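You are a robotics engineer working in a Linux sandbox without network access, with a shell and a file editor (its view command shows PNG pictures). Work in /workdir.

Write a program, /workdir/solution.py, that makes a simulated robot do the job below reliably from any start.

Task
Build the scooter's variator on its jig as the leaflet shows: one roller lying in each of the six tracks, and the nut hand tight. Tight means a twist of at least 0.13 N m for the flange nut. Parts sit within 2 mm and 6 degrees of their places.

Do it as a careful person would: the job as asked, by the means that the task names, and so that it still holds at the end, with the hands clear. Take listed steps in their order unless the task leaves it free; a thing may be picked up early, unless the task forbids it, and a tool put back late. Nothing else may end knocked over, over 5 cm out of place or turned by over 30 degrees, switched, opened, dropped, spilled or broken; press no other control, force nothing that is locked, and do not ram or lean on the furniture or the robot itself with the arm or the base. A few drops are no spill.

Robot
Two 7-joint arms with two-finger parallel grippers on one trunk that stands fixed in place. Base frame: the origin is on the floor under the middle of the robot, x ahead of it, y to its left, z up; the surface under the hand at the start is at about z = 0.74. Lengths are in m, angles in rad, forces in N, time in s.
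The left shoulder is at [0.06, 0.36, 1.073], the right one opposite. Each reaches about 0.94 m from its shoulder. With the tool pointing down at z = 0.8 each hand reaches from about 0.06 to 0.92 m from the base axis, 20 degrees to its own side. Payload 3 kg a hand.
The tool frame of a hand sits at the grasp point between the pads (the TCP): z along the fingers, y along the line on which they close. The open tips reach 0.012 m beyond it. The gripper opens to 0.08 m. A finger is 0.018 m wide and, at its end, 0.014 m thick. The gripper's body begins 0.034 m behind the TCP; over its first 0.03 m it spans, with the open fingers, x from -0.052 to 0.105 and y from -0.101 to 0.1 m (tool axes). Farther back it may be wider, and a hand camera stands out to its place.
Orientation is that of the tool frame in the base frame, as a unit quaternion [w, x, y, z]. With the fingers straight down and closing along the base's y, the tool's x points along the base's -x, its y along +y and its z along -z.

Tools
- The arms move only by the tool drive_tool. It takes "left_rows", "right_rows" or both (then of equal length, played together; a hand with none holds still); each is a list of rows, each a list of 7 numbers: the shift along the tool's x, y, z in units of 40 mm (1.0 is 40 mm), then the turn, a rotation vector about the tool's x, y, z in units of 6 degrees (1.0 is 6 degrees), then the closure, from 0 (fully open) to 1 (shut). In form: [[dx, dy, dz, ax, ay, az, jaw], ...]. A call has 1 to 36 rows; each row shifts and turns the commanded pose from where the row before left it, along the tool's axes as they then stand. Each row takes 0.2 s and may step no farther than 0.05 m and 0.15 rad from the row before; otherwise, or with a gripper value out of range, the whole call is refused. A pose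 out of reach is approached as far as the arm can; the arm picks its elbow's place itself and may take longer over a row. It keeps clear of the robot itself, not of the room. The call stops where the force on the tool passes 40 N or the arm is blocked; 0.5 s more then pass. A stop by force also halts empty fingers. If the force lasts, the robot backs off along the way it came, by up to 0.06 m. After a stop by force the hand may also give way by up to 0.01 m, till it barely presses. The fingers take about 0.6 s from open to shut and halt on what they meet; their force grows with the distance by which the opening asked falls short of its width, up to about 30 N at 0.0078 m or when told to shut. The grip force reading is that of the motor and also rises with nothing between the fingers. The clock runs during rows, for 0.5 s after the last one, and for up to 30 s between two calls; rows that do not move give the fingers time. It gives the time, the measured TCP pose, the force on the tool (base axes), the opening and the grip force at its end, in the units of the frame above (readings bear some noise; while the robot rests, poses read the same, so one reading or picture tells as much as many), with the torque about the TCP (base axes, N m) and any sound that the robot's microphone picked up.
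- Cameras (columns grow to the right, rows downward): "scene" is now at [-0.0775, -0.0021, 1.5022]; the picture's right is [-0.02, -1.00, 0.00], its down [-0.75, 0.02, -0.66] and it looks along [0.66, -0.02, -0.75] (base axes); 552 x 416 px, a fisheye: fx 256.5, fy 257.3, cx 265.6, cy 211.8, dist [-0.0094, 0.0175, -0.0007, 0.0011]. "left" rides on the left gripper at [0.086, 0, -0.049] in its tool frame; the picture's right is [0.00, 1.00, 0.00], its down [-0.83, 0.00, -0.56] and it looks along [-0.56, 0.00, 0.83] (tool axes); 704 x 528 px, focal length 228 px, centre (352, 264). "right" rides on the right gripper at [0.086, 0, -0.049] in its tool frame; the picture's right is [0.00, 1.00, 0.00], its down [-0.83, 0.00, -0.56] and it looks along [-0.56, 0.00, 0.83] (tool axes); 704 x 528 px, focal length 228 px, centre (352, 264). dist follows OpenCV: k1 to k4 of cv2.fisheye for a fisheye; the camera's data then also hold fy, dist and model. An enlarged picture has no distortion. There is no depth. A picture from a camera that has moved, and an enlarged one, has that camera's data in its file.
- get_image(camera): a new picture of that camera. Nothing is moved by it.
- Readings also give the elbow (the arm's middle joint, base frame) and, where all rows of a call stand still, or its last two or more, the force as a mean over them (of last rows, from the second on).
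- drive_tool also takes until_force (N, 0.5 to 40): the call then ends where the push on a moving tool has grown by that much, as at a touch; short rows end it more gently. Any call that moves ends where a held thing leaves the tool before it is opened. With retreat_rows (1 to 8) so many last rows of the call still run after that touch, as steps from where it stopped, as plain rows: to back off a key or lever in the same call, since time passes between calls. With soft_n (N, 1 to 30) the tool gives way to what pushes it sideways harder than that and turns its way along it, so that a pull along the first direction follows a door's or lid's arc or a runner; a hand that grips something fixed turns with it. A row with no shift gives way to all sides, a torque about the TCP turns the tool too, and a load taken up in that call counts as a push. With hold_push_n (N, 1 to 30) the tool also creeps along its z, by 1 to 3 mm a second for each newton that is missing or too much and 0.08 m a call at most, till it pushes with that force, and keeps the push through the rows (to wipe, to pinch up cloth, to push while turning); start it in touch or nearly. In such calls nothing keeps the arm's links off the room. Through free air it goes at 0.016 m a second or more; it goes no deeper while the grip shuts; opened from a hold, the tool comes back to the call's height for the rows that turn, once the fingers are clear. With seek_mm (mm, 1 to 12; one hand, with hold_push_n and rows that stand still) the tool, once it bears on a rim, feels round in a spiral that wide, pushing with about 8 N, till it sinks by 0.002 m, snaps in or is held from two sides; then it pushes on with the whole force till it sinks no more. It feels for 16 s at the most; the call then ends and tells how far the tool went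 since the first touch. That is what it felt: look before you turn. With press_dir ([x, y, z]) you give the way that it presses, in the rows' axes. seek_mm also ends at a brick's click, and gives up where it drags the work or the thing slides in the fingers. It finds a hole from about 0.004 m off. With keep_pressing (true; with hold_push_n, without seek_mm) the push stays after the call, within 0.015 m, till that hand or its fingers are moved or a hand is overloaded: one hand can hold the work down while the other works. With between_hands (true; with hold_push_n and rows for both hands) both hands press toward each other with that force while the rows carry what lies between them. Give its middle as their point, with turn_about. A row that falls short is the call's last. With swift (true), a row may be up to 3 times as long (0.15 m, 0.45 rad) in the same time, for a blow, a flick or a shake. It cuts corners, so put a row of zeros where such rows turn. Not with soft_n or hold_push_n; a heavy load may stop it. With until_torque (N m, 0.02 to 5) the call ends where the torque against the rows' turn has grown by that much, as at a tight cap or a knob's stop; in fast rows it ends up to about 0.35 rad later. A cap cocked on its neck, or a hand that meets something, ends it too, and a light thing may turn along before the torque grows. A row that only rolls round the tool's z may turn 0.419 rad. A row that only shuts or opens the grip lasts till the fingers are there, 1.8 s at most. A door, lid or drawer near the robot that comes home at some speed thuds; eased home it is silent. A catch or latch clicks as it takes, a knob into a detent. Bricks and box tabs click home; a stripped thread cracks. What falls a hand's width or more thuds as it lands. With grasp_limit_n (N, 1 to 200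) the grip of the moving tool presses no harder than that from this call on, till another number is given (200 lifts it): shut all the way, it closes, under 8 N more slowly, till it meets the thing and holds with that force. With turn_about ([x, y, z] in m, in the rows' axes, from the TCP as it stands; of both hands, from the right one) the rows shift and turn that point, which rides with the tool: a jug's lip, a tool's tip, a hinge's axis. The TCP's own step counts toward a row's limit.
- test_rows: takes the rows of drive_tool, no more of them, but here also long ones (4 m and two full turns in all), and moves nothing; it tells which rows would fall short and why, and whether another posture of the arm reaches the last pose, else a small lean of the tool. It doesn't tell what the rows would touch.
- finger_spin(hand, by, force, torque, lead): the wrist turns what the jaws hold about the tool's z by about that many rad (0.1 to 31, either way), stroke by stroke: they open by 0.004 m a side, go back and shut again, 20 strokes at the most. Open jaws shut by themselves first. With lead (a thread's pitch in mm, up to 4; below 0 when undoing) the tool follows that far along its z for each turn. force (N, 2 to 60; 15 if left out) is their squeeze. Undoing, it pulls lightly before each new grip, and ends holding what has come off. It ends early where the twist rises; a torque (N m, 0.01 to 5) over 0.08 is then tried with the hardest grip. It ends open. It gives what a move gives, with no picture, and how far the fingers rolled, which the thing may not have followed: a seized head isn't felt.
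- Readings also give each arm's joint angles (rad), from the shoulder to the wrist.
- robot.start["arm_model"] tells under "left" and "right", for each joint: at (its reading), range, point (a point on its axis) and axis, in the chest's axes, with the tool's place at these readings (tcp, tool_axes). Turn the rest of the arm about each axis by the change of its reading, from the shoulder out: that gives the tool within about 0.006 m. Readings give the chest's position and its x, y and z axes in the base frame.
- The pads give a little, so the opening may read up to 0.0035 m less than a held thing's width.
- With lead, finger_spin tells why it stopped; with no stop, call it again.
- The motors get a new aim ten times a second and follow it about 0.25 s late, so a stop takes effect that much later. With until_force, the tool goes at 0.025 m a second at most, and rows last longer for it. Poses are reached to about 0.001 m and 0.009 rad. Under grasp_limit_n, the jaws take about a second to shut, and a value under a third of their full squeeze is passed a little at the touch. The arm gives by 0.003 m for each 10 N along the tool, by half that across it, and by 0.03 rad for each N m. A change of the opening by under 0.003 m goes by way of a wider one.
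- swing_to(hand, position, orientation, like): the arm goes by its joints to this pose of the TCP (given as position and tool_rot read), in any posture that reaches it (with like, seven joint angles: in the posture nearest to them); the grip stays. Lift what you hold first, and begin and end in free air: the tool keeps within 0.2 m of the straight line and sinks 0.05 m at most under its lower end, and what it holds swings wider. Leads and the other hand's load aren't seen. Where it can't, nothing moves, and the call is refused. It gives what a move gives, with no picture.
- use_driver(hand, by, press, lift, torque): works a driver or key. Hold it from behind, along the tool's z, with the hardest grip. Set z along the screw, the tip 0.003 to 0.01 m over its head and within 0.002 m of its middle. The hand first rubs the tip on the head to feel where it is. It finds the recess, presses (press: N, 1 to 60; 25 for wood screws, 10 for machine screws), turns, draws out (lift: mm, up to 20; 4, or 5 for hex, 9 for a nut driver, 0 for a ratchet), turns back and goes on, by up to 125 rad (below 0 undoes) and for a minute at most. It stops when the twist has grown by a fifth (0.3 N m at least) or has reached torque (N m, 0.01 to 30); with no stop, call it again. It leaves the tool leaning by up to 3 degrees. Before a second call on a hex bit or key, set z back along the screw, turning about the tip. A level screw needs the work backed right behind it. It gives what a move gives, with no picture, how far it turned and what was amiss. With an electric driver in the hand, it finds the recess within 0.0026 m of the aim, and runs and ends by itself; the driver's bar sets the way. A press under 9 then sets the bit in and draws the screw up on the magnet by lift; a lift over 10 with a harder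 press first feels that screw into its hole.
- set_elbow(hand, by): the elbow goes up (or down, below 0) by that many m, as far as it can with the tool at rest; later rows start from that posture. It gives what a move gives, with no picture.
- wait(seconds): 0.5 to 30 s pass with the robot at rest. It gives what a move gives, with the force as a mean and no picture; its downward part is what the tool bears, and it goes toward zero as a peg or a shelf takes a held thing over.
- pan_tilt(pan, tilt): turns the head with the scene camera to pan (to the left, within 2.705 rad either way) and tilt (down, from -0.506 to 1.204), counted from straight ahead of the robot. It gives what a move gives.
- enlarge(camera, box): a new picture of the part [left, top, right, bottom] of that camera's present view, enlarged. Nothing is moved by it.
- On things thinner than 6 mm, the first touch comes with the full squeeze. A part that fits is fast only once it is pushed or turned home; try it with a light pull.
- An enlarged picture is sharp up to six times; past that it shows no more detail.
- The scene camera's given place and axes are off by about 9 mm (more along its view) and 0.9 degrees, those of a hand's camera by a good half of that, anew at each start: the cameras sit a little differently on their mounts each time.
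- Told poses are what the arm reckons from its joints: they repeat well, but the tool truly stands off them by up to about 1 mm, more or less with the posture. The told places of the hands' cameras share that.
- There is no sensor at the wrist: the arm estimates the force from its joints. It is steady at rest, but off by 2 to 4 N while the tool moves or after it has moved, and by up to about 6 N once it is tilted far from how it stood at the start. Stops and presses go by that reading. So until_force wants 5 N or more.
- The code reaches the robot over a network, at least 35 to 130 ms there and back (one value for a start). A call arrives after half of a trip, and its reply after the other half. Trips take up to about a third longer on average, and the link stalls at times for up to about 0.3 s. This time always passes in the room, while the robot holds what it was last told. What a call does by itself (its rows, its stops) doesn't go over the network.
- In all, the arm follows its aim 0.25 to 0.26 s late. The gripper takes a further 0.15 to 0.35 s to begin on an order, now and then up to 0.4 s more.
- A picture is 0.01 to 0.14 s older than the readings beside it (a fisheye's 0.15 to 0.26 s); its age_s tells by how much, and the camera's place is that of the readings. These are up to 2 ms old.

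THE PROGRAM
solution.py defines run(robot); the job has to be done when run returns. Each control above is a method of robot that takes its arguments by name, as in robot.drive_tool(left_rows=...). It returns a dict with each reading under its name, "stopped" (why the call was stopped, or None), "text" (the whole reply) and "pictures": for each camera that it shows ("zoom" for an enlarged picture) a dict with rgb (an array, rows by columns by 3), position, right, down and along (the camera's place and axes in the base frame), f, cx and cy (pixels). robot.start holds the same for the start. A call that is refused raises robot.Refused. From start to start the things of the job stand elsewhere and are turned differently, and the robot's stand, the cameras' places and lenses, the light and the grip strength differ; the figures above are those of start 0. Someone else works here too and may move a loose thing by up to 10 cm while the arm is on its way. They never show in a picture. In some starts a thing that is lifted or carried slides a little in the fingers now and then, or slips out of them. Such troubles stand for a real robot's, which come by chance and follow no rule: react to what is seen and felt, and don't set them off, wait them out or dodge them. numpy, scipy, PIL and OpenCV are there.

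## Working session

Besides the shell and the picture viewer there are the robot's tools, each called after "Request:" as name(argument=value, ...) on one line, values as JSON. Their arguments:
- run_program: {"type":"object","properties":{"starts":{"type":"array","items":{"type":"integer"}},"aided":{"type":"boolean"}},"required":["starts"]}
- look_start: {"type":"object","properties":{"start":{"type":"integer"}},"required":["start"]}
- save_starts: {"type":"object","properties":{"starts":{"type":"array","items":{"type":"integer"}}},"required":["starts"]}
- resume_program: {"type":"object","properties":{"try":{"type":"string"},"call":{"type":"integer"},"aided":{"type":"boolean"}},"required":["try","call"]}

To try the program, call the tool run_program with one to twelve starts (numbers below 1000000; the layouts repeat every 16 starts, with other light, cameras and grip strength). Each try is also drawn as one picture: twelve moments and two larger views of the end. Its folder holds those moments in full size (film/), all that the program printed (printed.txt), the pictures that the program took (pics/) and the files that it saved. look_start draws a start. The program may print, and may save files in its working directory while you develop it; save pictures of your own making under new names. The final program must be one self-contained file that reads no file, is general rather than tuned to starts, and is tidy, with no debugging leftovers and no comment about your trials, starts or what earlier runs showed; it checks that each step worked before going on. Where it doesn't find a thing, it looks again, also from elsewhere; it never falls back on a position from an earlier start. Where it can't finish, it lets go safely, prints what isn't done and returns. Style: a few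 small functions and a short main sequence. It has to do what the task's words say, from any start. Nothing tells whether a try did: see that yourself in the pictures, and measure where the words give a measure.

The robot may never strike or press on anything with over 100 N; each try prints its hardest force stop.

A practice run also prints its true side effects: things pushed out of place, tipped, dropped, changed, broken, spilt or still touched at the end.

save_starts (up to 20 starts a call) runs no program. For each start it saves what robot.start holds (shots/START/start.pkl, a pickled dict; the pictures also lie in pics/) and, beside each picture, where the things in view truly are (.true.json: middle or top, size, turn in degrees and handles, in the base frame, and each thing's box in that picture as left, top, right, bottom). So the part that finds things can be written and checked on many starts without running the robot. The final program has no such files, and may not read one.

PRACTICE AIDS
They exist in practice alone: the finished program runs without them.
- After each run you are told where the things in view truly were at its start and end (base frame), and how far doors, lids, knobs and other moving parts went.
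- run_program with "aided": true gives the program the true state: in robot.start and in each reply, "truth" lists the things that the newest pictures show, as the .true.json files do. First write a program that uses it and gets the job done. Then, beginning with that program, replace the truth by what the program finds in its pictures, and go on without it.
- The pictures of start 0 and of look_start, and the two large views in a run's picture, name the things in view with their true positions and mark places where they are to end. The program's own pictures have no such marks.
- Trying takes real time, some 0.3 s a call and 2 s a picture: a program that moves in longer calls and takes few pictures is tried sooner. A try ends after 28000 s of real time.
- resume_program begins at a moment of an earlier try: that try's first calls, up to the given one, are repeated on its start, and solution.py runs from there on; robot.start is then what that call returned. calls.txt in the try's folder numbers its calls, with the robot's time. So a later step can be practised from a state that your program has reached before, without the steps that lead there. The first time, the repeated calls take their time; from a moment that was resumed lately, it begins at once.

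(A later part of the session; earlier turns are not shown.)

```bash
cd /workdir; cat src/6_plan.py src/7_job.py
```

```text
# ------------------------------------------------------------------ planning

class Grip(NamedTuple):
    """A way to hold a part: the tool's pose in the part's frame."""
    tool: np.ndarray
    width: float
    cost: float


class Plan(NamedTuple):
    """A way to take a part from its pose (start) to another (goal), which may be a stop on the table."""
    cost: float
    hand: Hand
    part: Part
    grip: Grip
    start: np.ndarray
    goal: np.ndarray = None
    stopover: bool = False


def clearance(tools, width, blocks):
    """How close the hand comes to some blocks at each of some poses, up to 8."""
    body = hand_points(width)
    x, y, z = np.moveaxis(tools[:, :3, :3] @ body.T + tools[:, :3, 3:], 1, 0).reshape(3, -1).astype(np.float32)
    owners, room = np.repeat(np.arange(len(tools)), len(body)), np.full(len(tools), 8.0)
    for block in sorted(blocks, key=lambda block: -block.summit):
        low = z < block.summit + 8
        if low.sum() < 0.7 * len(low):
            x, y, z, owners, low = x[low], y[low], z[low], owners[low], low[low]
        reach = np.abs(block.frame[:2, :3]) @ (*np.add(block.half, block.radius), block.top) + 8
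        u, v = block.frame[:2, 3].tolist()
        near = low & (np.abs(x - u) < reach[0]) & (np.abs(y - v) < reach[1])
        np.minimum.at(room, owners[near], block.distance(np.stack([x[near], y[near], z[near]], axis=1)))
    return room


def drawn_up(tool, height):
    """A tool's pose, drawn upward along the faces of its fingers."""
    return shift(height * unit(Z - tool[:3, 1] * tool[2, 1])) @ tool


def tightness(room):
    return np.where(room > 0.05, 4 * np.exp(-np.abs(room) / 1.5), np.inf)


def side_grips(shape, width, span, heights, spins=(0,), most=180):
    """Grips across a part's axis, within a span of its height, with the tool tipped by up to most."""
    line = np.outer(np.linspace(*span, 12), Z)
    grips = []
    for tip, height, x in itertools.product(TIPS[np.abs(TIPS) <= most], heights, (-4.5, -2, 0, 2, 4.5)):
        corner = 4.5 * (np.abs(polar(1, tip)).sum() - 1) * (abs(tip) <= 60)  # how much lower it reaches when tipped
        tool = shift(Z * (height + corner)) @ attitude(spins[0], tip) @ shift((-x, 0, -7.5))
        u, _, w = apply(inv(tool), line).T
        depths = np.min([9 - np.abs(u), 12 - w, w + 7], axis=0)
        hold = min(1, np.clip(depths / 2.5, 0, 1).mean() * max(1, (span[1] - span[0]) / 8))
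        for T in [turn(Z * (spin - spins[0])) @ tool for spin in spins] if hold > 0.25 else ():
            own = tightness(clearance(T[None], width + 0.3, shape.blocks[1:]))[0]
            grips += [Grip(T, width, 1.5 / hold - 1.5 + own + abs(u.mean()) / 10)] * int(own < np.inf)
    return grips


def end_grips(shape, reaches):
    """Grips on a part's two ends; reaches: how far to the side and along the fingers its axis is, and the cost."""
    return [Grip(shift(shape.middle) @ turn(X * 90) @ shift((-side * x, 0, -z)), shape.height, cost)
            for side in (-1, 1) for x, z, cost in reaches]


def corner_grips(width):
    """Grips on a thin ring that lies flat on the table, with the lowest corners of tipped fingers."""
    return [Grip(shift((0.7 * np.sign(tip), 0, 0.2)) @ attitude(0, tip) @ shift((9 * np.sign(tip), 0, -12)), width, 6)
            for tip in (20, -20, 30, -30, 38, -38)]


TIPS = np.array([0, 180] + [sign * tip for sign in (1, -1)
                            for tip in (10, 20, 30, 38, 45, 60, 75, 90, 105, 120, 135, 150, 165)])
GRIPS = {
    SHIM: side_grips(SHIM, 27, (0.4, 1.6), (-0.5, 4.7), most=45) + corner_grips(27),
    WASHER: side_grips(WASHER, 22, (0.4, 2.1), (1, 4.7), most=45) + corner_grips(22),
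    SLEEVE: side_grips(SLEEVE, 20, (0.5, 27.5), (19, 24), most=90)
    + end_grips(SLEEVE, ((1, 8, 0), (5, 8, 0.5), (8, 8, 1), (1, 15.5, 3))),
    SHEAVE: side_grips(SHEAVE, 27, (17.8, 25.5), [23.7], (0, 60), 45),
    PLATE: side_grips(PLATE, 25.6, (2, 12.3), [9.5], range(0, 120, 15), 45),
    BUSH: side_grips(BUSH, 15.5, (5.5, 14.6), (7, 10, 12, 14, 16.5)),
    NUT: side_grips(NUT, 19, (1.6, 14), (9, 12, 15), most=90) + side_grips(NUT, 23, (0.3, 1.6), (1, 5)),
    PIN: side_grips(PIN, 5.8, (29, 37.7), [34.5], most=45),
    ROLLER: side_grips(ROLLER, 16, (0.8, 12.2), (6.5, 9), most=90)
    + end_grips(ROLLER, ((2, 12, 0), (4.5, 14.5, 0.3), (9, 12, 0.3), (12.2, 13.6, 0.5), (2, 16.5, 3))),
}
PINCHES = [Grip(attitude(yaw, tip) @ turn(X * roll) @ shift((-x, 0, -z)), 0, cost + abs(roll) / 10)
           for yaw in range(0, 360, 15) for tip in (0, 15, -15, 30, -30, 45) for roll in (0, 15, -15)
           for x, z, cost in ((0, 9, 6), (4.5, 9, 6.5), (-4.5, 9, 6.5), (0, 12, 7.5), (6.5, 11.5, 8), (-6.5, 11.5, 8),
                              (0, 14, 11), (7, 13.5, 12), (-7, 13.5, 12))]
# Shut fingers that push along x with the lowest corner of one side, or drag with their lowest edge, at the origin.
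PUSHES = [Grip(shift((-14, side, 0)) @ attitude(yaw, tip) @ shift((9 * np.sign(tip), 0, -12)), 0, abs(side) / 7)
          for yaw in (90, -90) for tip in (0, 10, -10, 20, -20, 30, -30, 45) for side in (0, -3, 3, -5, 5, -7, 7)]
DRAGS = [Grip(attitude(yaw, tip) @ shift((9 * np.sign(tip), side, -12)), 0, 0)
         for yaw in range(0, 360, 15) for tip in (0, 15, -15, 30, -30, 45) for side in (0, -9, 9)]
# How a roller is held in its track: cost, how far out from and up over its seat, and the outward lean of the
# fingers, which have to pass between the shaft and a pin and end just over the sleeve.
LAYINGS = ((0, 2.0, 4.7, 15), (0.5, 1.4, 4.3, 18), (2, 1.0, 4.5, 20), (5, 0.9, 5.7, 22))


def hold_costs(hand, tools, width, blocks):
    """How hard it is for a hand to stand at some poses; infinite where it can't."""
    lean = angle_between(tools[..., :3, 2], -Z)
    costs = np.where(lean < 62, (lean / 25) ** 2 + 6 * np.maximum(-tools[..., 2, 0], 0), np.inf)
    strain, roll = hand.strain(tools[costs < np.inf]), hand.posture(tools[costs < np.inf])[3]
    costs[costs < np.inf] += np.where(strain < 1, 3 * (strain ** 2 + strain ** 8) + ((roll + 10) / 200) ** 2, np.inf)
    costs[costs < np.inf] += tightness(clearance(tools[costs < np.inf], width, blocks))
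    return costs


def best_holds(hand, shape, grips, places, blocks):
    """For each grip (all of one width), the least cost of it at one of some places (cost, pose), and that pose."""
    poses = (np.array([pose for _, pose in places])[:, None] @ shape.likenesses).reshape(-1, 4, 4)
    costs = hold_costs(hand, poses[:, None] @ np.array([grip.tool for grip in grips]), grips[0].width, blocks)
    costs += np.repeat([cost for cost, _ in places], len(shape.likenesses))[:, None]
    return costs.min(axis=0), poses[costs.argmin(axis=0)]


def cheapest(plans):
    return min((plan for plan in plans if plan and plan.cost < np.inf), key=lambda plan: plan.cost, default=None)


def pick_plans(bench, hands, part):
    """The ways to take hold of a part, grouped by hand and width; their goals are left open."""
    groups = []
    for hand in hands:
        for _, grips in itertools.groupby(GRIPS[part.shape], lambda grip: grip.width):
            grips = list(grips)
            costs, starts = best_holds(hand, part.shape, grips, [(0, part.pose)], bench.blocks(part))
            costs += bench.whim(len(costs)) + 20 * max(0.5 - part.score, 0)
            groups.append([Plan(cost + grip.cost, hand, part, grip, start)
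                           for cost, grip, start in zip(costs, grips, starts) if cost < np.inf])
    return [group for group in groups if group]


def pinch_plans(bench, hands, part):
    """The same for a rough pinch, heedless of how it lies, that gets a small part out of a corner."""
    tools = shift(part.middle) @ np.array([pinch.tool for pinch in PINCHES])
    _, closing, pointing = np.abs(part.pose[:3, 2] @ tools[:, :3, :3]).T
    shallow = dot(part.middle - tools[:, :3, 3], tools[:, :3, 2]) > 13
    sound = ~(shallow & (closing < 0.8) & (pointing < 0.6))  # else the fingers ride up over its round side
    width, blocks, groups = 2 * part.shape.radius + 1, bench.blocks(part), []
    for hand in hands if part.shape in (ROLLER, BUSH, NUT) else ():
        costs = hold_costs(hand, tools, width, blocks) + np.where(sound, 0, np.inf)
        costs += [pinch.cost for pinch in PINCHES] + bench.whim(len(costs))
        ways = {k: np.array([drawn_up(tools[k], height) for height in (12, 24, 36)]) for k in np.argsort(costs)[:24]}
        best = [k for k, way in ways.items() if costs[k] < np.inf and clearance(way, width, blocks).min() > 0]
        groups.append([Plan(costs[k], hand, part, Grip(inv(part.pose) @ tools[k], width, 0), part.pose)
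                       for k in best[:8]])
    return [group for group in groups if group]


def complete(bench, groups, goals):
    """The best of some ways to hold a part by which it can be brought to one of some goals."""
    plans = []
    for group in groups:
        hand, part = group[0].hand, group[0].part
        costs, ends = best_holds(hand, part.shape, [plan.grip for plan in group], goals, bench.blocks(part))
        plans += [plan._replace(cost=plan.cost + cost, goal=end) for plan, cost, end in zip(group, costs, ends)]
    return cheapest(plans)


def free_spot(bench, part):
    """A roomy place on the table, well in from its edge, that both hands reach well."""
    spots = apply(bench.jig, lattice(range(-170, 41, 15), range(-450, 451, 15), [5]))
    room = np.min([block.distance(spots) for block in bench.blocks(part) if block is not TABLE_TOP], axis=0)
    room = np.minimum(room, bench.from_edge(spots) - 25) - part.shape.radius
    tools = np.array([shift(spot) @ attitude(0) for spot in spots])
    costs = sum(hand.strain(tools) for hand in bench.hands) + norm(spots - bench.jig[:3, 3], axis=1) / 300
    return spots[(costs - np.minimum(room, 45) / 10 + bench.whim(len(spots)) / 4).argmin()] * (1, 1, 0) + Z * TABLE


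def drop_offs(shape, spot, tilt, yaw):
    """The places (cost, pose) at which a part may be let go to come to rest so; the first is that rest."""
    askew = [(tilt + more, yaw) for more in (-18, 18)] if tilt else [(15, a) for a in range(0, 360, 45)]
    return [(3, shape.resting(spot, tilt, yaw))] + [(5, shape.resting(spot, *way)) for way in askew if shape.topples]


def plan_stopover(bench, groups, goals):
    """A way to set a part down so that it can then be brought to a goal, stood up, or at least lies better."""
    part = groups[0][0].part
    shape, spot, plans = part.shape, free_spot(bench, part), []
    for tilt in (0, 90, 180)[int(shape is ROLLER):len(shape.rests)]:
        if tilt == 90 and shape is not ROLLER:
            goals = goals + [(cost + 4, T) for cost, T in drop_offs(shape, spot, 0, 0)]
        for yaw in range(0, 360, 30) if tilt == 90 else range(0, max(shape.period, 1), 15):
            places = drop_offs(shape, spot, tilt, yaw)
            plan = complete(bench, groups, places)
            if plan and not any(other.cost < plan.cost + 2 for other in plans):
                onward = complete(bench, pick_plans(bench, bench.hands, Part(shape, places[0][1], real=part)), goals)
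                plans.append(plan._replace(cost=plan.cost + (onward.cost if onward else 35), stopover=True))
        if plans and (tilt or cheapest(plans).cost < 18):
            break
    return cheapest(plans)


def plan_shove(bench, part):
    """The cost, the hand, the tool's first pose and the shift by which a part is best slid into more room."""
    blocks, points = bench.blocks(part), apply(part.pose, part.shape.points) - part.middle
    foot, top = points[:, 2].min() + 1, points[:, 2].max()
    options = [(np.inf, None, None, None)]
    for way in polar(np.array([[24], [45], [80]]), np.arange(0, 360, 15)).reshape(-1, 3):
        track = part.middle + np.linspace(0, 1, 12)[:, None] * way
        room = np.min([block.distance(track) for block in blocks if block.summit > part.middle[2] - 3], axis=0)
        risky = bench.from_edge(part.middle + 2 * way) < min(bench.from_edge(part.middle) - 3, 60)  # it may roll on
        if room.min() < min(room[0], 11) - 1 or risky or bench.on_work(part.middle):
            continue
        rear = turn(Z * bearing(way)) @ shift(X * ((points @ unit(way)).min() - 3))
        kinds = [(0, 0, raised(rear, foot), PUSHES), (3, 0, raised(rear, max(foot, top - 2.5)), PUSHES),
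                 (3 + norm(np.cross(way, part.pose[:3, 2])) / 4, 2.5, shift(Z * top), DRAGS)]
        moved = Part(part.shape, shift(0.4 * way) @ part.pose, real=part)  # what rolls goes only part of the way
        holds = pick_plans(bench, bench.hands, moved) or pinch_plans(bench, bench.hands, moved)
        onward = cheapest(sum(holds, [])).cost if holds else 25
        for hand, (cost, push, place, grips) in itertools.product(bench.hands, kinds):
            tools = shift(part.middle) @ place @ np.array([grip.tool for grip in grips])
            costs = np.max([hold_costs(hand, shift(s * unit(way)) @ tools, -OPENING, blocks)
                            for s in (0, 4, 8, 13, 20, norm(way) / 2, norm(way))], axis=0)
            costs += cost + onward + norm(way) / 400 + bench.whim(len(tools)) + [grip.cost for grip in grips]
            options.append((costs.min(), hand, raised(tools[costs.argmin()], -push), way))
    return min(options, key=lambda option: option[0])


def releases(shape, seat):
    """The places (cost, pose) at which a part may be let go over its seat."""
    if shape is ROLLER:
        return [(cost, seat @ shift((out, up, 0)) @ turn(Z * -lean)) for cost, out, up, lean in LAYINGS]
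    if shape is BUSH:
        return [(0, seat)]
    goal = raised(seat, RELEASES[shape] - SEATS[shape])
    others = spun(goal, shape.period, 15) if shape is not PLATE else []
    return [(0, goal)] + [(1.5 * (shape is SHEAVE), T) for T in others[1:]]


def choose(bench, parts, goals):
    """The best way to bring one of some parts to one of some goals, or nearer to it."""
    holds = [pick_plans(bench, bench.hands, part) for part in parts]
    plans = [complete(bench, groups, goals) for groups in holds]
    for part, groups in zip(parts, holds):
        if not any(plan and plan.cost < 12 for plan in plans):
            groups = groups + pinch_plans(bench, bench.hands, part)
            plans += [plan_stopover(bench, groups, goals)] if groups else []
    return cheapest(plans)


# ------------------------------------------------------------------- looking

def go(bench, hand, goal, **options):
    """Takes a hand to a pose, with the other one out of the way."""
    for other in bench.hands:
        if other is not hand:
            park(bench, other)
    hand.travel(goal, bench.blocks(), **options)


def park(bench, hand):
    if norm((hand.aim - hand.home)[:3, 3]) > 20:
        hand.retire(bench.blocks())


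def find_jig(bench, hand):
    for x, y in itertools.product((600, 480), (-100, 100, -300)):
        go(bench, hand, shift((x, y, 1050)) @ attitude(0))
        view = hand.look(np.array([x + 100, y, TABLE]), 500)
        for pixel in itertools.islice(view.patches(RED, 190, 0.15, lambda points: points[..., 0] < 1200), 3):
< truncated lines 267-378 >
..., shape):
    """Looks which parts of a shape sit in their places; tells whether they are more than before."""
    before = bench.missing(shape)
    hand.set_gap(45, move=False)
    view = view_work(bench, hand, from_above=shape is ROLLER)
    bench.forget(bench.jig[:3, 3], 43)
    if shape is ROLLER:
        for seat in bench.seats(shape):
            bench.check_track(view, seat)
    else:
        for seat in bench.free_seats(shape):
            bench.check_seat(view, shape, seat)
    if shape is PLATE:
        bench.refit(view)
    if shape in (ROLLER, BUSH, WASHER, NUT) and bench.missing(shape) >= before:
        bench.find_stray(view, shape)
    return bench.missing(shape) < before


# ------------------------------------------------------------------ handling

NUDGES = np.vstack([np.zeros(3)] + [polar(radius, first + np.array([0, 180, 90, 270]))
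                                    for radius, first in ((1.0, 0), (1.5, 45), (2.2, 0))])


def pick(bench, plan):
    hand, shape, tool = plan.hand, plan.part.shape, plan.start @ plan.grip.tool
    flat = shape.height < 3 and apply(plan.grip.tool, FINGER)[:, 2].min() > 0
    hand.set_gap(plan.grip.width + OPENING, move=False)
    go(bench, hand, drawn_up(tool, 35))
    bench.forget(plan.part.middle, shape.radius + 3)
    if hand.feel(raised(tool, -2 * flat), 5) > 2.5 + 2 * flat:
        raise Mishap(f"something is in the way of the fingers at the {shape.name}")
    hand.set_gap(0)
    if not 0.65 * plan.grip.width < hand.gap < plan.grip.width + 4.5:
        hand.set_gap(plan.grip.width + OPENING)
        raise Mishap(f"the fingers missed the {shape.name}")
    hand.load = Part(shape, shift((inv(hand.pose) @ tool)[:3, 3] * (1, 0, 1)) @ inv(plan.grip.tool))
    hand.move(drawn_up(hand.aim, 20), 8)


def let_go(hand, wider=OPENING):
    hand.load = None
    hand.set_gap(hand.gap + wider)
    hand.play(hand.path(hand.aim, raised(hand.aim, 45), 20))
    hand.aim = hand.pose if hand.misses(hand.aim) else hand.aim


def carry(bench, hand, pose):
    """Brings the part in a hand to a pose, or higher if it would be hidden there; tells whether it is seen."""
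    tool = pose @ inv(hand.load.pose)
    go(bench, hand, raised(tool, 30 * bench.hides(Part(hand.load.shape, pose), (tool @ hand.mount)[:3, 3])))
    return regard(bench, hand)


def lower(bench, hand, goal, short, seek=False):
    """Lowers the part in a hand till it is less than some way short of a pose, trying a little to
    each side where it is caught. Gives the shift by which it went down."""
    for nudge in apply(turn(Z * (bearing(hand.aim[:3, 1]) - 90)), NUDGES[:5] if seek else NUDGES):
        tool = shift(nudge) @ goal @ inv(hand.load.pose)
        hand.move(raised(tool, max(hand.aim[2, 3] - tool[2, 3], 0)))
        if hand.feel(tool) > short and seek:
            hand.press([hand.aim] * 2, 10, seek_mm=2.5)
        if hand.pose[2, 3] - tool[2, 3] < short:
            return nudge
        hand.move(raised(hand.aim, hand.pose[2, 3] + 4 - hand.aim[2, 3]), 8)
        regard(bench, hand)
    raise Mishap(f"the {hand.load.shape.name} does not go down")


def set_down(bench, hand, pose):
    """Sets the part in a hand on the table."""
    shape = hand.load.shape
    carry(bench, hand, raised(pose, 25))
    hand.feel(raised(pose, -1) @ inv(hand.load.pose))
    let_go(hand)
    bench.sightings.append(bench.settled(shape, pose))


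def put_away(bench, hand):
    """Sets the part in a hand on a free spot, as nearly at rest as the grip allows."""
    shape, spot = hand.load.shape, free_spot(bench, hand.load) + Z * 8
    places = [(min(tilt, abs(tilt - 90) + 20 if shape.topples else 180) / 3, shape.resting(spot, tilt, yaw))
              for tilt in range(0, 181, 15) for yaw in range(0, 360, 30)]
    _, poses = best_holds(hand, shape, [Grip(inv(hand.load.pose), hand.gap, 0)], places, bench.blocks())
    set_down(bench, hand, raised(poses[0], -8))


def shove(bench, part, goals):
    """Looks closely at a part that seems hemmed in and, if it is, pushes it into the open."""
    hand = bench.hands[int(part.middle[1] > 0)]
    hand.set_gap(60, move=False)
    part = inspect(bench, hand, part, hand.above(part.middle))
    if not part or choose(bench, [part], goals):
        return
    cost, hand, tool, way = plan_shove(bench, part)
    if cost == np.inf:
        raise Mishap(f"there is no way to take hold of the {part.shape.name}")
    hand.set_gap(0, move=False)
    go(bench, hand, raised(tool, 30))
    bench.forget(part.middle, 1)
    bench.last_place = part.middle + way
    if hand.feel(tool) > 4:
        raise Mishap(f"something is in the way of the fingers at the {part.shape.name}")
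    hand.play(hand.path(tool, shift(way) @ tool, 3), until_force=25)
    hand.move(shift(Z * 40 - 3 * unit(way)) @ hand.aim, 15)


def fetch(bench, shape, goals):
    """Picks up a part so that it can be brought to a goal, by way of the table if need be."""
    for _ in range(7):
        parts = find(bench, shape)
        plan = choose(bench, parts, goals)
        if not plan:
            shove(bench, parts[0], goals)
            continue
        plan.hand.set_gap(plan.grip.width + OPENING, move=False)
        part = inspect(bench, plan.hand, plan.part, plan.start @ plan.grip.tool @ shift(-Z * 60))
        holds = pick_plans(bench, [plan.hand], part) if part else []
        if part and plan.stopover:
            plan = complete(bench, holds + pinch_plans(bench, [plan.hand], part), [(0, plan.goal)])
            if plan:
                pick(bench, plan)
                set_down(bench, plan.hand, plan.goal)
        elif plan := complete(bench, holds, goals):
            pick(bench, plan)
            return plan
    raise Mishap(f"the {shape.name} could not be brought into a good grip")


def turn_sheave(bench, angle):
    """Turns the sheave on the shaft by one of its pins, or by the bush on it."""
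    sheave, = bench.fitted(SHEAVE)
    arc = [sheave.pose @ turn(Z * a) for a in np.linspace(0, angle, int(abs(angle) / 6) + 3)]
    blocks = [TABLE_TOP] + bench.furniture + sheave.blocks[:3] + sum((p.blocks for p in bench.fitted(PLATE)), [])
    options = []
    for hand, seat in itertools.product(bench.hands, ON_SHEAVE[BUSH]):
        shape, knob = (PIN, seat[:3, 3] * (1, 1, 0)) if bench.is_free(BUSH, sheave.pose @ seat) else (BUSH, seat[:3, 3])
        grips = [grip._replace(tool=T @ grip.tool) for grip in GRIPS[shape] for T in PIN.likenesses]
        tools = np.array([shift(apply(T, knob)) for T in arc])[:, None] @ np.array([grip.tool for grip in grips])
        costs = hold_costs(hand, tools[[0, len(arc) // 2, -1]], grips[0].width, blocks).max(axis=0)
        costs += [grip.cost + (hand is not bench.hands[0]) for grip in grips] + bench.whim(len(grips))
        options.append((costs.min(), hand, list(tools[:, costs.argmin()]), grips[0].width))
    cost, hand, tools, width = min(options, key=lambda option: option[0])
    if cost == np.inf:
        raise Mishap("no pin of the sheave is within reach")
    hand.set_gap(width + OPENING, move=False)
    go(bench, hand, raised(tools[0], 25))
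    if hand.feel(tools[0]) > 2:
        raise Mishap("something is in the way of the fingers at the sheave")
    hand.set_gap(width - 3.5)
    hand.follow(tools[1:])
    let_go(hand)
    bench.move_built(sheave, arc[-1], ROTOR)
    view_work(bench, hand, from_above=True)


# ------------------------------------------------------------------ building

def bring_seat_near(bench, shape):
    """Turns the sheave while all its free seats are much harder to reach than they could be."""
    grips = [grip for grip in GRIPS[shape] if (grip.width == 13 if shape is ROLLER else grip.cost < 0.4)]
    for _ in range(3):
        sheave, angles = bench.fitted(SHEAVE)[0], np.arange(-180, 180, 15)
        first, *others = [inv(sheave.pose) @ seat for seat in bench.free_seats(shape)]
        costs = []
        for T in [bench.on_shaft(SEATS[SHEAVE], bearing(sheave.pose[:3, 0]) + a) for a in angles]:
            blocks = [block for part in bench.built if part is not sheave for block in part.blocks[:2]
                      if part.shape not in ON_SHEAVE] + Part(SHEAVE, T).blocks + bench.furniture
            costs.append(min(best_holds(hand, shape, grips, releases(shape, T @ first), blocks)[0].min()
                             for hand in bench.hands))
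        costs = np.array(costs) + bench.whim(len(costs))
        here = [0] + [bearing(apply(seat, shape.middle)) - bearing(apply(first, shape.middle)) for seat in others]
        if not np.interp(here, angles, np.minimum(costs, 99), period=360).min() > min(costs) + 3:
            return
        turns = wrap(angles[costs < min(costs) + 1.2, None] - here).ravel()
        turn_sheave(bench, np.clip(min(turns, key=abs), -60, 60))


def square_sheave(bench):
    """Turns the sheave, and the plate with it, as the leaflet shows them."""
    for _ in range(3):
        error = wrap(SHEAVE_YAW - bearing((inv(bench.jig) @ bench.fitted(PLATE)[0].pose)[:3, 0]), 120)
        if abs(error) < 2:
            return
        turn_sheave(bench, error)


def lay_roller(bench, plan):
    """Lowers a roller into its track, and lets go only once it is between the track's walls."""
    hand, over = plan.hand, inv(bench.fitted(SHEAVE)[0].pose) @ plan.goal
    carry(bench, hand, raised(plan.goal, 22))
    if norm(hand.load.middle - apply(inv(plan.grip.tool), ROLLER.middle)) > 2.5:
        raise Mishap("the roller has shifted in the fingers")
    outward = unit((apply(plan.goal, ROLLER.middle) - bench.jig[:3, 3]) * (1, 1, 0))
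    slant, trim = Z + 0.15 * outward, 0.0
    for side in (0, 0, 0.7, -0.7) * 2 + (1.3, -1.3):
        bench.refit(hand.look(apply(bench.jig, Z * 72), 52))
        tool = bench.fitted(SHEAVE)[0].pose @ over @ shift(Z * (side - trim)) @ plan.grip.tool
        hand.move(shift(14 * slant) @ tool)
        if hand.feel(tool, 2.5) < 1.3:
            return let_go(hand, 4)
        trim += 0.5 * ((hand.pose - tool)[:3, 3] @ plan.goal[:3, 2] - trim)
        hand.move(shift(22 * slant) @ tool, 15)
    raise Mishap("the roller does not go into its track")


def plug_bush(bench, plan):
    """Slides a bush onto its pin, and then, taking the pin along, into the plate's hole."""
    hand, goal = plan.hand, plan.goal
    holes = apply(bench.fitted(PLATE)[0].pose, PINS)
    hole = holes[norm(holes - goal[:3, 3], axis=1).argmin()]
    if not carry(bench, hand, raised(goal, 17.5)):
        raise Mishap("the guide bush has shifted in the fingers")
    nudge = lower(bench, hand, raised(goal, 7), 2.5)
    lower(bench, hand, placed(goal, (*(hole + nudge)[:2], goal[2, 3] - 2)), 2.8, seek=True)
    let_go(hand)


def slide_on_shaft(bench, plan):
    hand, goal = plan.hand, plan.goal
    if not carry(bench, hand, raised(goal, TABLE + SHAFT_TIP + 4.5 - goal[2, 3])):
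        raise Mishap(f"the {hand.load.shape.name} has shifted in the fingers")
    lower(bench, hand, goal, 2.5)
    let_go(hand)


def build_in(bench, shape):
    """Brings one part of a shape into its place."""
    if bench.setbacks and check_work(bench, bench.hands[bench.setbacks % 2 - 1], shape):
        return
    if shape in ON_SHEAVE and not any(bench.on_work(part.middle) for part in bench.loose):
        bring_seat_near(bench, shape)
    if shape is ROLLER:
        bench.centre()
    if shape is WASHER:
        square_sheave(bench)
    plan = fetch(bench, shape, [place for seat in bench.free_seats(shape) for place in releases(shape, seat)])
    {ROLLER: lay_roller, BUSH: plug_bush}.get(shape, slide_on_shaft)(bench, plan)
    if not check_work(bench, plan.hand, shape):
        raise Mishap(f"the {shape.name} does not sit in its place")


def see_nut(bench, hand):
    """The height and the yaw of the nut on the shaft, corrected by a picture."""
    nut, = bench.fitted(NUT)
    view = bench.screened(hand.look(nut.middle, 26), NUT)
    guesses = [raised(T, z) for T in spun(nut.pose, 60, 20) for z in (0, -2.5, 2.5)]
    score, T = max((refine(view, NUT, T, (0.3, 0.3, 2, 1, 1, 10)) for T in guesses), key=lambda fit: fit[0])
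    T = T if score > 0.35 else nut.pose
    return T[2, 3] - TABLE, bearing(T[:3, 0])


def plan_strokes(bench):
    """The hand, the grip, and the range of the nut's yaw (from, to) through which they can best turn it."""
    yaws, nut = np.arange(0, 720, 10), bench.fitted(NUT)[0]
    grips = [grip for grip in GRIPS[NUT] if grip.width == 19 and grip.cost < 3]
    poses = np.array([bench.on_shaft(NUT_SEAT, yaw) for yaw in yaws])
    options = []
    for hand in bench.hands:
        costs = hold_costs(hand, poses[:, None] @ np.array([grip.tool for grip in grips]), 21, bench.blocks(nut))
        for span, first in itertools.product((6, 7, 13, 19), range(36)):
            worst = costs[first:first + span + 1].max(axis=0) + [grip.cost for grip in grips]
            options.append((worst.min() + 30 / span, hand, grips[worst.argmin()], yaws[first + span], yaws[first]))
    cost, *best = min(options, key=lambda option: option[0])
    if cost == np.inf:
        raise Mishap("the nut is out of reach")
    return best


def tighten(bench):
    """Turns the nut down, stroke by stroke, till it resists enough to force the jaws apart."""
    hand, grip, most, least = plan_strokes(bench)

    def tools(height, start, end, step, pitch=0.0):
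        return [bench.on_shaft(height + pitch * (yaw - start) / 360, yaw) @ grip.tool
                for yaw in np.linspace(start, end, int(abs(end - start) / step) + 2)]

    hand.set_gap(28, move=False)
    go(bench, hand, bench.on_shaft(SEATS[NUT] + 20, most - 30) @ grip.tool)
    yaw = most - 30
    for stroke in range(70):
        last = yaw
        if stroke % 3 == 0:
            height, yaw = see_nut(bench, hand)
        yaw = most - (most - yaw) % 60
        hand.set_gap(28, move=False)
        hand.play([hand.aim] + tools(height if stroke else SEATS[NUT] + 20, last, yaw, 24), (0.6, 0.6), swift=True)
        if not stroke and hand.feel(bench.on_shaft(height, yaw) @ grip.tool) > 3:
            raise Mishap("something is in the way of the fingers at the nut")
        hand.set_gap(0)
        gap = hand.gap
        bench.set_jig(shift((hand.pose - hand.aim)[:3, 3] * (0.4, 0.4, 0)) @ bench.jig)  # the jig may creep
        while yaw > least:
            end = max(least, yaw - (25 if height < NUT_SEAT + 1.5 else 360))
            stop = hand.play(tools(height - 0.7 * (height > 98), yaw, end, 14, 1.5), until_torque=0.45, swift=True)
            reached = end + wrap(bearing((hand.pose @ inv(grip.tool))[:3, 0]) - end)
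            height, yaw = height - 1.5 * (yaw - reached) / 360, reached if stop else end
            if hand.gap > gap + 0.6 and height < NUT_SEAT + 1.5:
                return let_go(hand)
            if stop:
                break
        bench.move_built(bench.fitted(NUT)[0], bench.on_shaft(height, yaw))
    raise Mishap("the nut does not get tight")
```

```bash
cd /workdir; cat src/4_hand.py; sed -n '/^def find_jig/,/^def check_work/p' src/6_plan.py src/7_job.py
```

```text
# --------------------------------------------------------------------- hands

OPENING = 7.0  # how much wider than a part the jaws stand around it
EASY_POSTURE = [-0.26, -0.24, 0.0, 2.26, 0.0, 1.12, -0.26]  # joint angles with the elbow up, out of the way

# Points on a finger, from its shut to its open place, and on the rest of the hand.
ACROSS = np.linspace(0, 14 + OPENING / 2, 6)
FINGER = np.vstack([lattice((-9, 9), ACROSS, (-7, -2, 3, 7.5)), lattice((-9, -4.5, 0, 4.5, 9), ACROSS, [12]),
                    lattice((-10, 0, 10), (0, 8, 16, 23), [-15]), lattice((-10, 0, 10), (0, 10, 20, 29), [-24])])
BODY = np.vstack([lattice((-14, -5, 5, 14), range(-100, 101, 10), [-31]),
                  lattice((-24, 24), range(-102, 103, 17), [-43]), lattice((-33, 33), range(-102, 103, 34), (-65, -95)),
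                  lattice((-54, -43, -32), (-21, -7, 7, 21), [-42]), lattice([-56], (-21, 0, 21), (-58, -75)),
                  lattice((45, 58), (-20, 0, 20), [-55]), lattice((70, 82), range(-26, 27, 13), [-41]),
                  lattice((95, 107), range(-26, 27, 13), [-47]), lattice([115], (-26, 0, 26), [-75])]
                 + [circle(68, z, corners=8)[:-1] for z in (-125, -190, -255)])


def hand_points(gap):
    finger = FINGER + Y * gap / 2
    return np.vstack([finger, finger * (1, -1, 1), BODY])


def attitude(yaw, tip=0.0):
    """The tool pointing down, turned by yaw and tipped about its closing line (camera up)."""
    return turn(Z * yaw) @ turn(Y * (180 + tip))


def taut(heights):
    """The heights of a string pulled tight over some heights."""
    string = heights.copy()
    for a, b in itertools.combinations(range(len(heights)), 2):
        string[a:b + 1] = np.maximum(string[a:b + 1], np.linspace(heights[a], heights[b], b - a + 1))
    return string


def rises(points, blocks):
    """How far each of some sets of points has to rise to pass well over the table and some blocks."""
    floor = np.full(points.shape[:2], TABLE + 58)
    for block in blocks:
        if block.summit > TABLE + 45:
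            near = block.distance(points * (1, 1, 0) + Z * block.frame[2, 3]) < 28
            floor[near] = np.maximum(floor[near], block.summit + 15)
    return np.maximum(floor - points[..., 2], 0).max(axis=1)


class Hand:
    """One arm with its gripper and camera."""

    def __init__(self, robot, side):
        self.robot, self.side = robot, side
        self.sign = 1 if side == "left" else -1
        self.shoulder = np.array([60, 360 * self.sign, 1073])
        self.home = shift((520, 480 * self.sign, 1100)) @ attitude(0)
        self.reading, self.jaw, self.tangled = robot.start, 0.0, False
        self.mount, self.offset, self.white = LENS, np.zeros(3), np.ones(3)
        self.aim, self.load = self.pose, None  # load: the part that it holds, in the tool's frame
        self.balks = []  # the poses that it has failed to reach

    def call(self, control, **arguments):
        try:
            return control(**arguments)
        except self.robot.Refused as refusal:
            raise Mishap(f"the robot refused a call: {refusal}") from refusal

    def read(self, name):
        return self.reading[f"{self.side}_{name}"]

    @property
    def pose(self):
        T = shift(np.array(self.read("position")) * 1000 + self.offset)
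        T[:3, :3] = Rotation.from_quat(np.roll(self.read("tool_rot"), -1)).as_matrix()
        return T

    @property
    def gap(self):
        return self.read("width") * 1000

    def posture(self, T):
        """Shoulder to wrist distance, and the three wrist angles, with the elbow up."""
        z = T[..., :3, 2]
        forearm = flange = T[..., :3, 3] - 207 * z - self.shoulder
        for _ in range(4):
            out = unit(forearm - z * dot(forearm, z)[..., None])
            wrist = flange - 88 * out
            length = norm(wrist, axis=-1)
            bend = 0.21 + np.arccos(np.minimum((length ** 2 + 392.8 ** 2 - 326.6 ** 2) / (785.6 * length), 1))
            hinge = unit(np.cross(Z, wrist))
            forearm = unit(wrist * np.cos(bend)[..., None] + np.cross(hinge, wrist) * np.sin(bend)[..., None])
        roll = -self.sign * np.degrees(np.arctan2(dot(T[..., :3, 1], out), -dot(T[..., :3, 0], out)))
        return length, angle_between(hinge, np.cross(out, z)), angle_between(forearm, z), wrap(roll + 45) - 45

    def strain(self, T):
        """How awkward poses are: 0 is easy, and 1 is the limit of the arm. Those near a balk count as harder."""
        length, twist, bend, roll = self.posture(T)
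        parts = [(length - 660) / 56, (360 - length) / 70, (twist - 25) / 84, (30 - bend) / 22,
                 (np.abs(roll + 45) - 110) / 35]
        balks = sum(norm((T - balk) * (1, 1, 1, 0.007), axis=(-2, -1)) < 1 for balk in self.balks)
        return norm(np.maximum(parts, 0), 4, axis=0) + 0.15 * balks

    def split(self, T):
        """An orientation as a lean from straight down and a yaw within the wrist's range."""
        lean = swing(-Z, T[:3, 2])
        yaw = bearing(-(inv(lean) @ T)[:3, 0])
        nominal = bearing(T[:3, 3] - self.shoulder) + self.sign * self.posture(T)[3]
        return turn_vector(lean), nominal + wrap(yaw - nominal)

    def path(self, start, end, step):
        """Poses from start to end, eased at both ends, that keep the wrist in its range."""
        (lean, yaw), (lean_end, yaw_end) = self.split(start), self.split(end)
        way = end[:3, 3] - start[:3, 3]
        ease = 0.7 if step > 10 else 0.0
        rows = max(norm(way) / step, np.hypot(norm(lean_end - lean), yaw_end - yaw) / 8)
        parts = np.linspace(0, 1, int(rows * (1 + 0.57 * ease)) + 2)[1:]
        return [shift(start[:3, 3] + way * s) @ turn(lean + (lean_end - lean) * s)
                @ attitude(yaw + (yaw_end - yaw) * s)
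                for s in (1 - ease) * parts + ease * parts ** 2 * (3 - 2 * parts)]

    def rows(self, poses, stride):
        """The robot's rows for some poses, cut up where they would be too long."""
        rows = []
        for a, b in zip([self.aim] + poses, poses):
            way, rotation = (inv(a) @ b)[:3, 3], turn_vector(inv(a) @ b)
            count = int(max(norm(way) / 49, norm(rotation) / 8.5) / stride) + 1
            rows += [[*(apply(turn(-rotation * k / count), way) / count / 40).tolist(),
                      *(rotation / count / 6).tolist(), self.jaw] for k in range(count)]
        return rows

    def play(self, poses, trust=(0.0, 0.0), **options):
        """Drives through the poses; gives the reason for a stop, if any.

        trust: the shares of the miss at the end, in place and in turn, that the next move makes up for."""
        rows = self.rows(poses, 3 if options.get("swift") else 1)
        for k in range(0, len(rows), 36):
            self.reading = self.call(self.robot.drive_tool, **{f"{self.side}_rows": rows[k:k + 36]}, **options)
            if self.load and self.gap < 5:
                name, self.load = self.load.shape.name, None
                raise Mishap(f"the {name} has slipped out of the fingers")
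            if self.reading["stopped"]:
                self.aim = self.pose
                return self.reading["stopped"]
        miss = inv(poses[-1]) @ self.pose
        self.aim = poses[-1] @ shift(trust[0] * miss[:3, 3]) @ turn(trust[1] * turn_vector(miss))
        return None

    def misses(self, goal):
        return norm((self.pose - goal)[:3, 3]) > 4 or norm(turn_vector(inv(goal) @ self.pose)) > 4

    def follow(self, poses):
        """Drives through free air."""
        goal = poses[-1]
        stop = self.play(poses + [goal], (0.65, 0.3))
        if not stop and self.misses(goal):
            self.aim = self.pose
            stop = self.play(self.path(self.aim, goal, 25) + [goal], (0.65, 0.3))
        self.tangled = self.misses(goal)
        if stop or self.tangled:
            self.aim = self.pose
            raise Mishap(f"the {self.side} hand was stopped: {stop or 'out of reach'}")

    def move(self, goal, step=45.0):
        self.follow(self.path(self.aim, goal, step))

    def feel(self, goal, step=4.0, force=8.0):
        """Goes down slowly till it touches something; gives the height that is left."""
        start, way = self.aim, unit((goal - self.aim)[:3, 3])
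        if self.play(self.path(start, goal, step), until_force=force):
            self.aim = placed(goal, start[:3, 3] + way * (way @ (self.pose - start)[:3, 3]))
        return self.pose[2, 3] - goal[2, 3]

    def press(self, poses, force, **options):
        """Drives through some poses while it presses down."""
        self.play(poses, hold_push_n=force, press_dir=(-self.aim[2, :3]).tolist(), **options)
        self.aim = self.pose

    def route(self, goal, blocks, land):
        """The way to a pose, or else to just by it: as low as the blocks allow, and in front of the tall ones."""
        poses = np.array([self.aim] + self.path(self.aim, goal, 45))
        points = hand_points(max(self.gap, 80 * (1 - self.jaw)))
        points = apply(poses, np.vstack([points, self.load.corners]) if self.load else points)
        tall = [block for block in blocks if block.summit > TABLE + 200]
        backs = taut(10.0 * np.argmax([rises(points - X * back, tall) < 65 for back in range(0, 200, 10)], axis=0))
        lifts = taut(rises(points - X * backs[:, None, None], blocks))
        route = [shift(Z * lift - X * back) @ T for T, lift, back in zip(poses, lifts, backs)]
        landing = self.path(raised(goal, lifts[-1]), goal, 25) if land else []
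        return self.path(self.aim, raised(self.aim, lifts[0]), 25) + route[1:] + landing

    def retire(self, blocks):
        """Goes out of the way, and there swings the arm by its joints into an easy posture."""
        if self.play(self.route(self.home, blocks, True)):
            raise Mishap(f"the {self.side} hand was stopped on its way back")
        self.reading = self.call(self.robot.swing_to, hand=self.side, position=(self.home[:3, 3] / 1000).tolist(),
                                 orientation=[0, 0, 1, 0], like=EASY_POSTURE)
        self.aim, self.tangled = self.pose, False

    def travel(self, goal, blocks, land=True):
        """Goes to a pose; sets out anew if the shoulder turns over, which would soon bring the arm to a stop."""
        try:
            self.follow(self.route(goal, blocks, land))
        finally:
            if self.tangled:
                self.balks.append(goal)
        if abs(np.degrees(self.read("joint angles")[2])) > 80:
            self.retire(blocks)
            self.follow(self.route(goal, blocks, land))

    def set_gap(self, gap, move=True):
        self.jaw = float(np.clip(1 - gap / 80, 0, 1))
        if move:
            self.play([self.aim])

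    def viewing(self, eye, attitudes):
        """An easy pose, in one of some attitudes, that brings the camera as near to a point as may be."""
        back = unit((self.shoulder - eye) * (1, 1, 0))
        poses = np.array([placed(T, eye + back * pull - (T @ self.mount)[:3, 3])
                          for pull in range(0, 300, 10) for T in attitudes])
        return poses[np.maximum(self.strain(poses), 0.8).argmin()]

    def facing(self, point, distance, yaw, tip=0.0):
        """The same for a camera that faces a point from a distance."""
        return self.viewing(point - distance * (attitude(yaw, tip) @ self.mount)[:3, 2], [attitude(yaw, tip)])

    def above(self, point):
        """The same for a camera right above a point."""
        yaw = bearing(point - self.shoulder)
        return self.viewing(point + Z * 160, [attitude(yaw + self.sign * spin, tip)
                                              for spin, tip in ((0, 30), (-90, 25), (-170, 12))])

    def look(self, point, radius):
        """An enlarged view of what lies within a radius of a point."""
        q = apply(inv(self.pose @ self.mount), np.vstack([circle(radius, 0), circle(0, radius / 2)]) + point)
        uv = np.clip(q[:, :2] / np.maximum(q[:, 2:], 1) * 228 + (352, 264), 0, (704, 528))
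        half = np.array([352, 264]) * max(1 / 6, *np.ptp(uv, axis=0) / (704, 528))
        middle = np.clip((uv.min(axis=0) + uv.max(axis=0)) / 2, half, (704, 528) - half)
        frame = [*(middle - half).tolist(), *(middle + half).tolist()]
        picture = self.call(self.robot.enlarge, camera=self.side, box=frame)["pictures"]["zoom"]
        lens = np.eye(4)
        lens[:3, :3] = Rotation.from_matrix(np.stack([picture[k] for k in ("right", "down", "along")], 1)).as_matrix()
        return View(picture, placed(lens @ inv(LENS), self.pose[:3, 3]), self.mount, self.gap, self.white)


def find_jig(bench, hand):
    for x, y in itertools.product((600, 480), (-100, 100, -300)):
        go(bench, hand, shift((x, y, 1050)) @ attitude(0))
        view = hand.look(np.array([x + 100, y, TABLE]), 500)
        for pixel in itertools.islice(view.patches(RED, 190, 0.15, lambda points: points[..., 0] < 1200), 3):
            point = view.on_level(pixel, TABLE + 14) - Z * 14
            guesses = [shift(point) @ turn(Z * yaw) for yaw in range(-60, 61, 5)]
            score, T = locate(hand.look(point, 150), JIG, guesses, 50, (9, 9, 9, 1, 1, 4))
            if score > 0.6:
                return shift(T[:3, 3] * (1, 1, 0) + Z * TABLE) @ turn(Z * bearing(T[:3, 0]))
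    raise Mishap("the jig is not to be seen")


def calibrate(bench, hand):
    """Finds how a hand's camera sits from views of the jig; gives the jig's pose as that hand has it."""
    point, slack = apply(bench.jig, Z * 40), (9, 9, 9, 2, 2, 2)
    views, seen = [], []
    for yaw, tip, distance in ((-170, 25, 220), (-110, 0, 200), (-50, 15, 260), (90, 10, 200), (30, -20, 200),
                               (0, 0, 200)):
        go(bench, hand, hand.facing(point, distance, bearing(point - hand.shoulder) + hand.sign * yaw, tip), land=False)
        view = hand.look(point - Z * 20, 105)
        _, T = locate(view, JIG, [bench.jig @ turn(Z * a) for a in (-2, 0, 2)], 25, slack)
        score, T = refine(view, JIG, T, slack)
        if score > 0.6:
            views.append(view)
            seen.append(T)
    if len(views) < 4:
        raise Mishap(f"the {hand.side} camera does not see the jig well")
    hand.white = np.percentile(views[-1].colours(apply(seen[-1], LABEL)), 75, axis=0)
    hand.mount, jig = fit_mount(views, seen, bench.jig)
    return jig


def scan(bench, hand, y, tip=0.0):
    """Looks anew at a strip of the table, y to the left of the jig."""
    point = apply(bench.jig, (-40, y, 0))
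    hand.set_gap(80, move=False)
    go(bench, hand, hand.facing(point, 320, 0, tip), land=False)
    if 200 < abs(y) < 350:
        bench.find_board(hand.look(apply(bench.jig, (-75, 275 * hand.sign, 0)), 220), hand.sign)
    bench.forget(point, 75, Y)
    for x in (-140, 10):
        bench.find_parts(hand.look(apply(bench.jig, (x, y, 0)), 125))


def survey(bench):
    """Finds the jig, sets both hands by it, and finds the parts."""
    bench.set_jig(find_jig(bench, bench.hands[0]))
    for hand in bench.hands:
        jig = calibrate(bench, hand)
        if hand is bench.hands[0]:
            bench.set_jig(raised(jig, TABLE - jig[2, 3]))
        hand.aim = shift((bench.jig - jig)[:3, 3]) @ hand.aim
        hand.offset = hand.offset + (bench.jig - jig)[:3, 3]
        for y in (225, 75, 375, 525):
            scan(bench, hand, y * hand.sign)


def find(bench, shape):
    """The loose parts of a shape; looks for one, from other places too, if none is known."""
    last = bench.last_place[1] - bench.jig[1, 3]
    strips = sorted(range(-525, 526, 150), key=lambda y: abs(y - last))
    for y, tip in [(last, 10)] + [(y, 20) for y in strips] + [(y * 6 / 7, -10) for y in strips] + [(None, None)]:
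        parts = [part for part in bench.loose if part.shape is shape]
        if parts:
            return [part for part in parts if bench.on_work(part.middle)] or parts
        if y is not None:
            scan(bench, bench.hands[int(y > 0)], y, tip)
    raise Mishap(f"no {shape.name} is to be seen")


def inspect(bench, hand, part, pose):
    """A part as a hand sees it from a pose close by, or from above if the view from there is poor."""
    if bench.on_work(part.middle):
        return part
    eye = (pose @ hand.mount)[:3, 3]
    poor = bench.hides(part, eye) or angle_between(eye - part.middle, Z) > 52
    go(bench, hand, hand.above(part.middle) if poor else pose, land=False)
    bench.forget(part.middle, part.shape.radius + 3)
    bench.last_place = part.middle
    for radius in (part.shape.radius + 25, 130):
        bench.find_parts(hand.look(part.middle, radius))
        near = [other for other in bench.loose if other.shape is part.shape and norm(other.middle - part.middle) < 15]
        if near:
            return near[0]
    return None


def regard(bench, hand):
    """Corrects the pose of the part in a hand by a picture."""
    shape, held = hand.load.shape, hand.load.pose
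    view = hand.look(apply(hand.pose, hand.load.middle), 1.3 * max(shape.radius, shape.height / 2) + 6)
    view = bench.screened(view, shape)
    guesses = [view.tool @ held @ turn(Z * a) for a in ((0, -15, 15, 30) if shape is NUT else (0,))]
    slack = (2, 2, 2, 3, 3, 3)
    fits = [refine(view, shape, view.tool @ shift(Z * slide) @ held, slack) for slide in (0, -2.5, 2.5)]
    fits.append(locate(view, shape, guesses, 5, slack))
    score, T = max(fits, key=lambda fit: fit[0] * (view.fills(shape, fit[1]) if shape is ROLLER else 1))
    if score > 0.35:
        seen = Part(shape, inv(view.tool) @ T)
        ray = seen.middle - hand.mount[:3, 3]
        doubt = (seen.middle - hand.load.middle)[0] * (shape is ROLLER)  # the fingers hide its distance
        hand.load = Part(shape, shift(-doubt * ray / ray[0]) @ seen.pose)
    return score > 0.35


def view_work(bench, hand, from_above=False):
    """A picture of the work, from the robot's side or from above."""
    point = apply(bench.jig, Z * 72)
    pose = hand.above(point) if from_above else hand.facing(point, 160, bearing(point - hand.shoulder))
    go(bench, hand, pose, land=False)
    view = hand.look(point + Z * 6, 57)
    bench.refit(view)
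    return view


def check_work(bench, hand, shape):
```

```bash
cd /workdir; cat src/8_main.py; ls runs | tail -14; cat runs/050_start205/printed.txt; echo; cat runs/050_start201/printed.txt; ls runs/050_start201; cat /tmp/seq.py /tmp/pm.py
```

```text
# ------------------------------------------------------------------- the job

def clear_hands(bench):
    """Sets down what the hands hold, and gets them clear of the table."""
    for hand in bench.hands:
        hand.aim = hand.pose
        if not hand.load and hand.pose[2, 3] < TABLE + 160:
            bench.last_place = hand.pose[:3, 3]
            let_go(hand)
        if hand.tangled:
            hand.retire(bench.blocks())
        if hand.load:
            put_away(bench, hand)


def recover(bench):
    """Clears the hands after a mishap, and looks at the table where it happened."""
    clear_hands(bench)
    if bench.jig is not None and (bench.built or bench.sightings):
        y = bench.last_place[1] - bench.jig[1, 3]
        scan(bench, bench.hands[int(y > 0)], y, 10)


def persist(bench, step, *arguments):
    """Does a step, and tries it again after a mishap."""
    for bench.setbacks in range(min(8, 30 - bench.mishaps)):
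        try:
            if bench.setbacks:
                recover(bench)
            return step(bench, *arguments)
        except Mishap as mishap:
            bench.mishaps += 1
            print(f"Setback: {mishap}.")
    raise Mishap("too many setbacks")


def run(robot):
    bench = Bench([Hand(robot, "right"), Hand(robot, "left")])
    try:
        persist(bench, survey)
        for shape in ORDER:
            while bench.missing(shape):
                persist(bench, build_in, shape)
        persist(bench, tighten)
    except Mishap:
        missing = [f"{shape.name} ({bench.missing(shape)})" for shape in ORDER if bench.missing(shape)]
        print(f"Not done: the nut is not tight; parts not built in: {', '.join(missing) or 'none'}.")
    for step in [clear_hands] + [functools.partial(park, hand=hand) for hand in bench.hands]:
        with contextlib.suppress(Mishap):
            step(bench)
048_start197
049_start197
050_start190
050_start199
050_start200
050_start201
050_start202
050_start203
050_start204
050_start205
050_start206
050_start207
050_start208
050_start209
Setback: the dark shim could not be brought into a good grip.
Setback: the dark shim could not be brought into a good grip.
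Setback: the dark shim could not be brought into a good grip.
Setback: the dark shim could not be brought into a good grip.
Setback: the dark shim could not be brought into a good grip.
Setback: the dark shim has slipped out of the fingers.
Setback: the dark shim could not be brought into a good grip.
Setback: the dark shim could not be brought into a good grip.
Not done: the nut is not tight; parts not built in: dark shim (1), steel sleeve (1), sliding sheave (1), roller (6), ramp plate (1), guide bush (3), bright washer (1), flange nut (1).

Setback: the fingers missed the roller.
Setback: the guide bush could not be brought into a good grip.
Setback: the guide bush could not be brought into a good grip.
Setback: the guide bush could not be brought into a good grip.
Setback: the guide bush could not be brought into a good grip.
Setback: the guide bush could not be brought into a good grip.
Setback: the guide bush could not be brought into a good grip.
Setback: the guide bush could not be brought into a good grip.
Setback: the guide bush could not be brought into a good grip.
Not done: the nut is not tight; parts not built in: guide bush (1), bright washer (1), flange nut (1).
calls.txt
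film
film.png
pics
printed.txt
solution.py
import sys; sys.path.insert(0,'/workdir/dev')
from clean import *
P=pics(sys.argv[1])
for k,d in P.items():
    if int(sys.argv[2])<=k<=int(sys.argv[3]):
        C=np.eye(4); C[:3,:3]=np.array([d['right'],d['down'],d['along']]).T; C[:3,3]=np.array(d['position'])*1000; T=C@inv(LENS)
        print(k,round(d['f']),T[:3,3].round(),T[:3,2].round(2),T[:3,0].round(2))
import sys,glob,cv2,numpy as np
run=sys.argv[1]; lo,hi=int(sys.argv[2]),int(sys.argv[3])
fs=[f for f in sorted(glob.glob(f'/workdir/runs/{run}/pics/*_zoom.png'),key=lambda f:int(f.split('/')[-1].split('_')[0])) if lo<=int(f.split('/')[-1].split('_')[0])<=hi][:20]
ims=[]
for f in fs:
    im=cv2.resize(cv2.imread(f),(352,264),interpolation=cv2.INTER_AREA); im=(255*(im/255.)**.7).astype('u1'); cv2.putText(im,f.split('/')[-1][:-9],(4,18),0,.6,(0,255,255),2); ims.append(im)
while len(ims)%4: ims.append(np.zeros_like(ims[0]))
cv2.imwrite(sys.argv[4],np.vstack([np.hstack(ims[i:i+4]) for i in range(0,len(ims),4)]))
```

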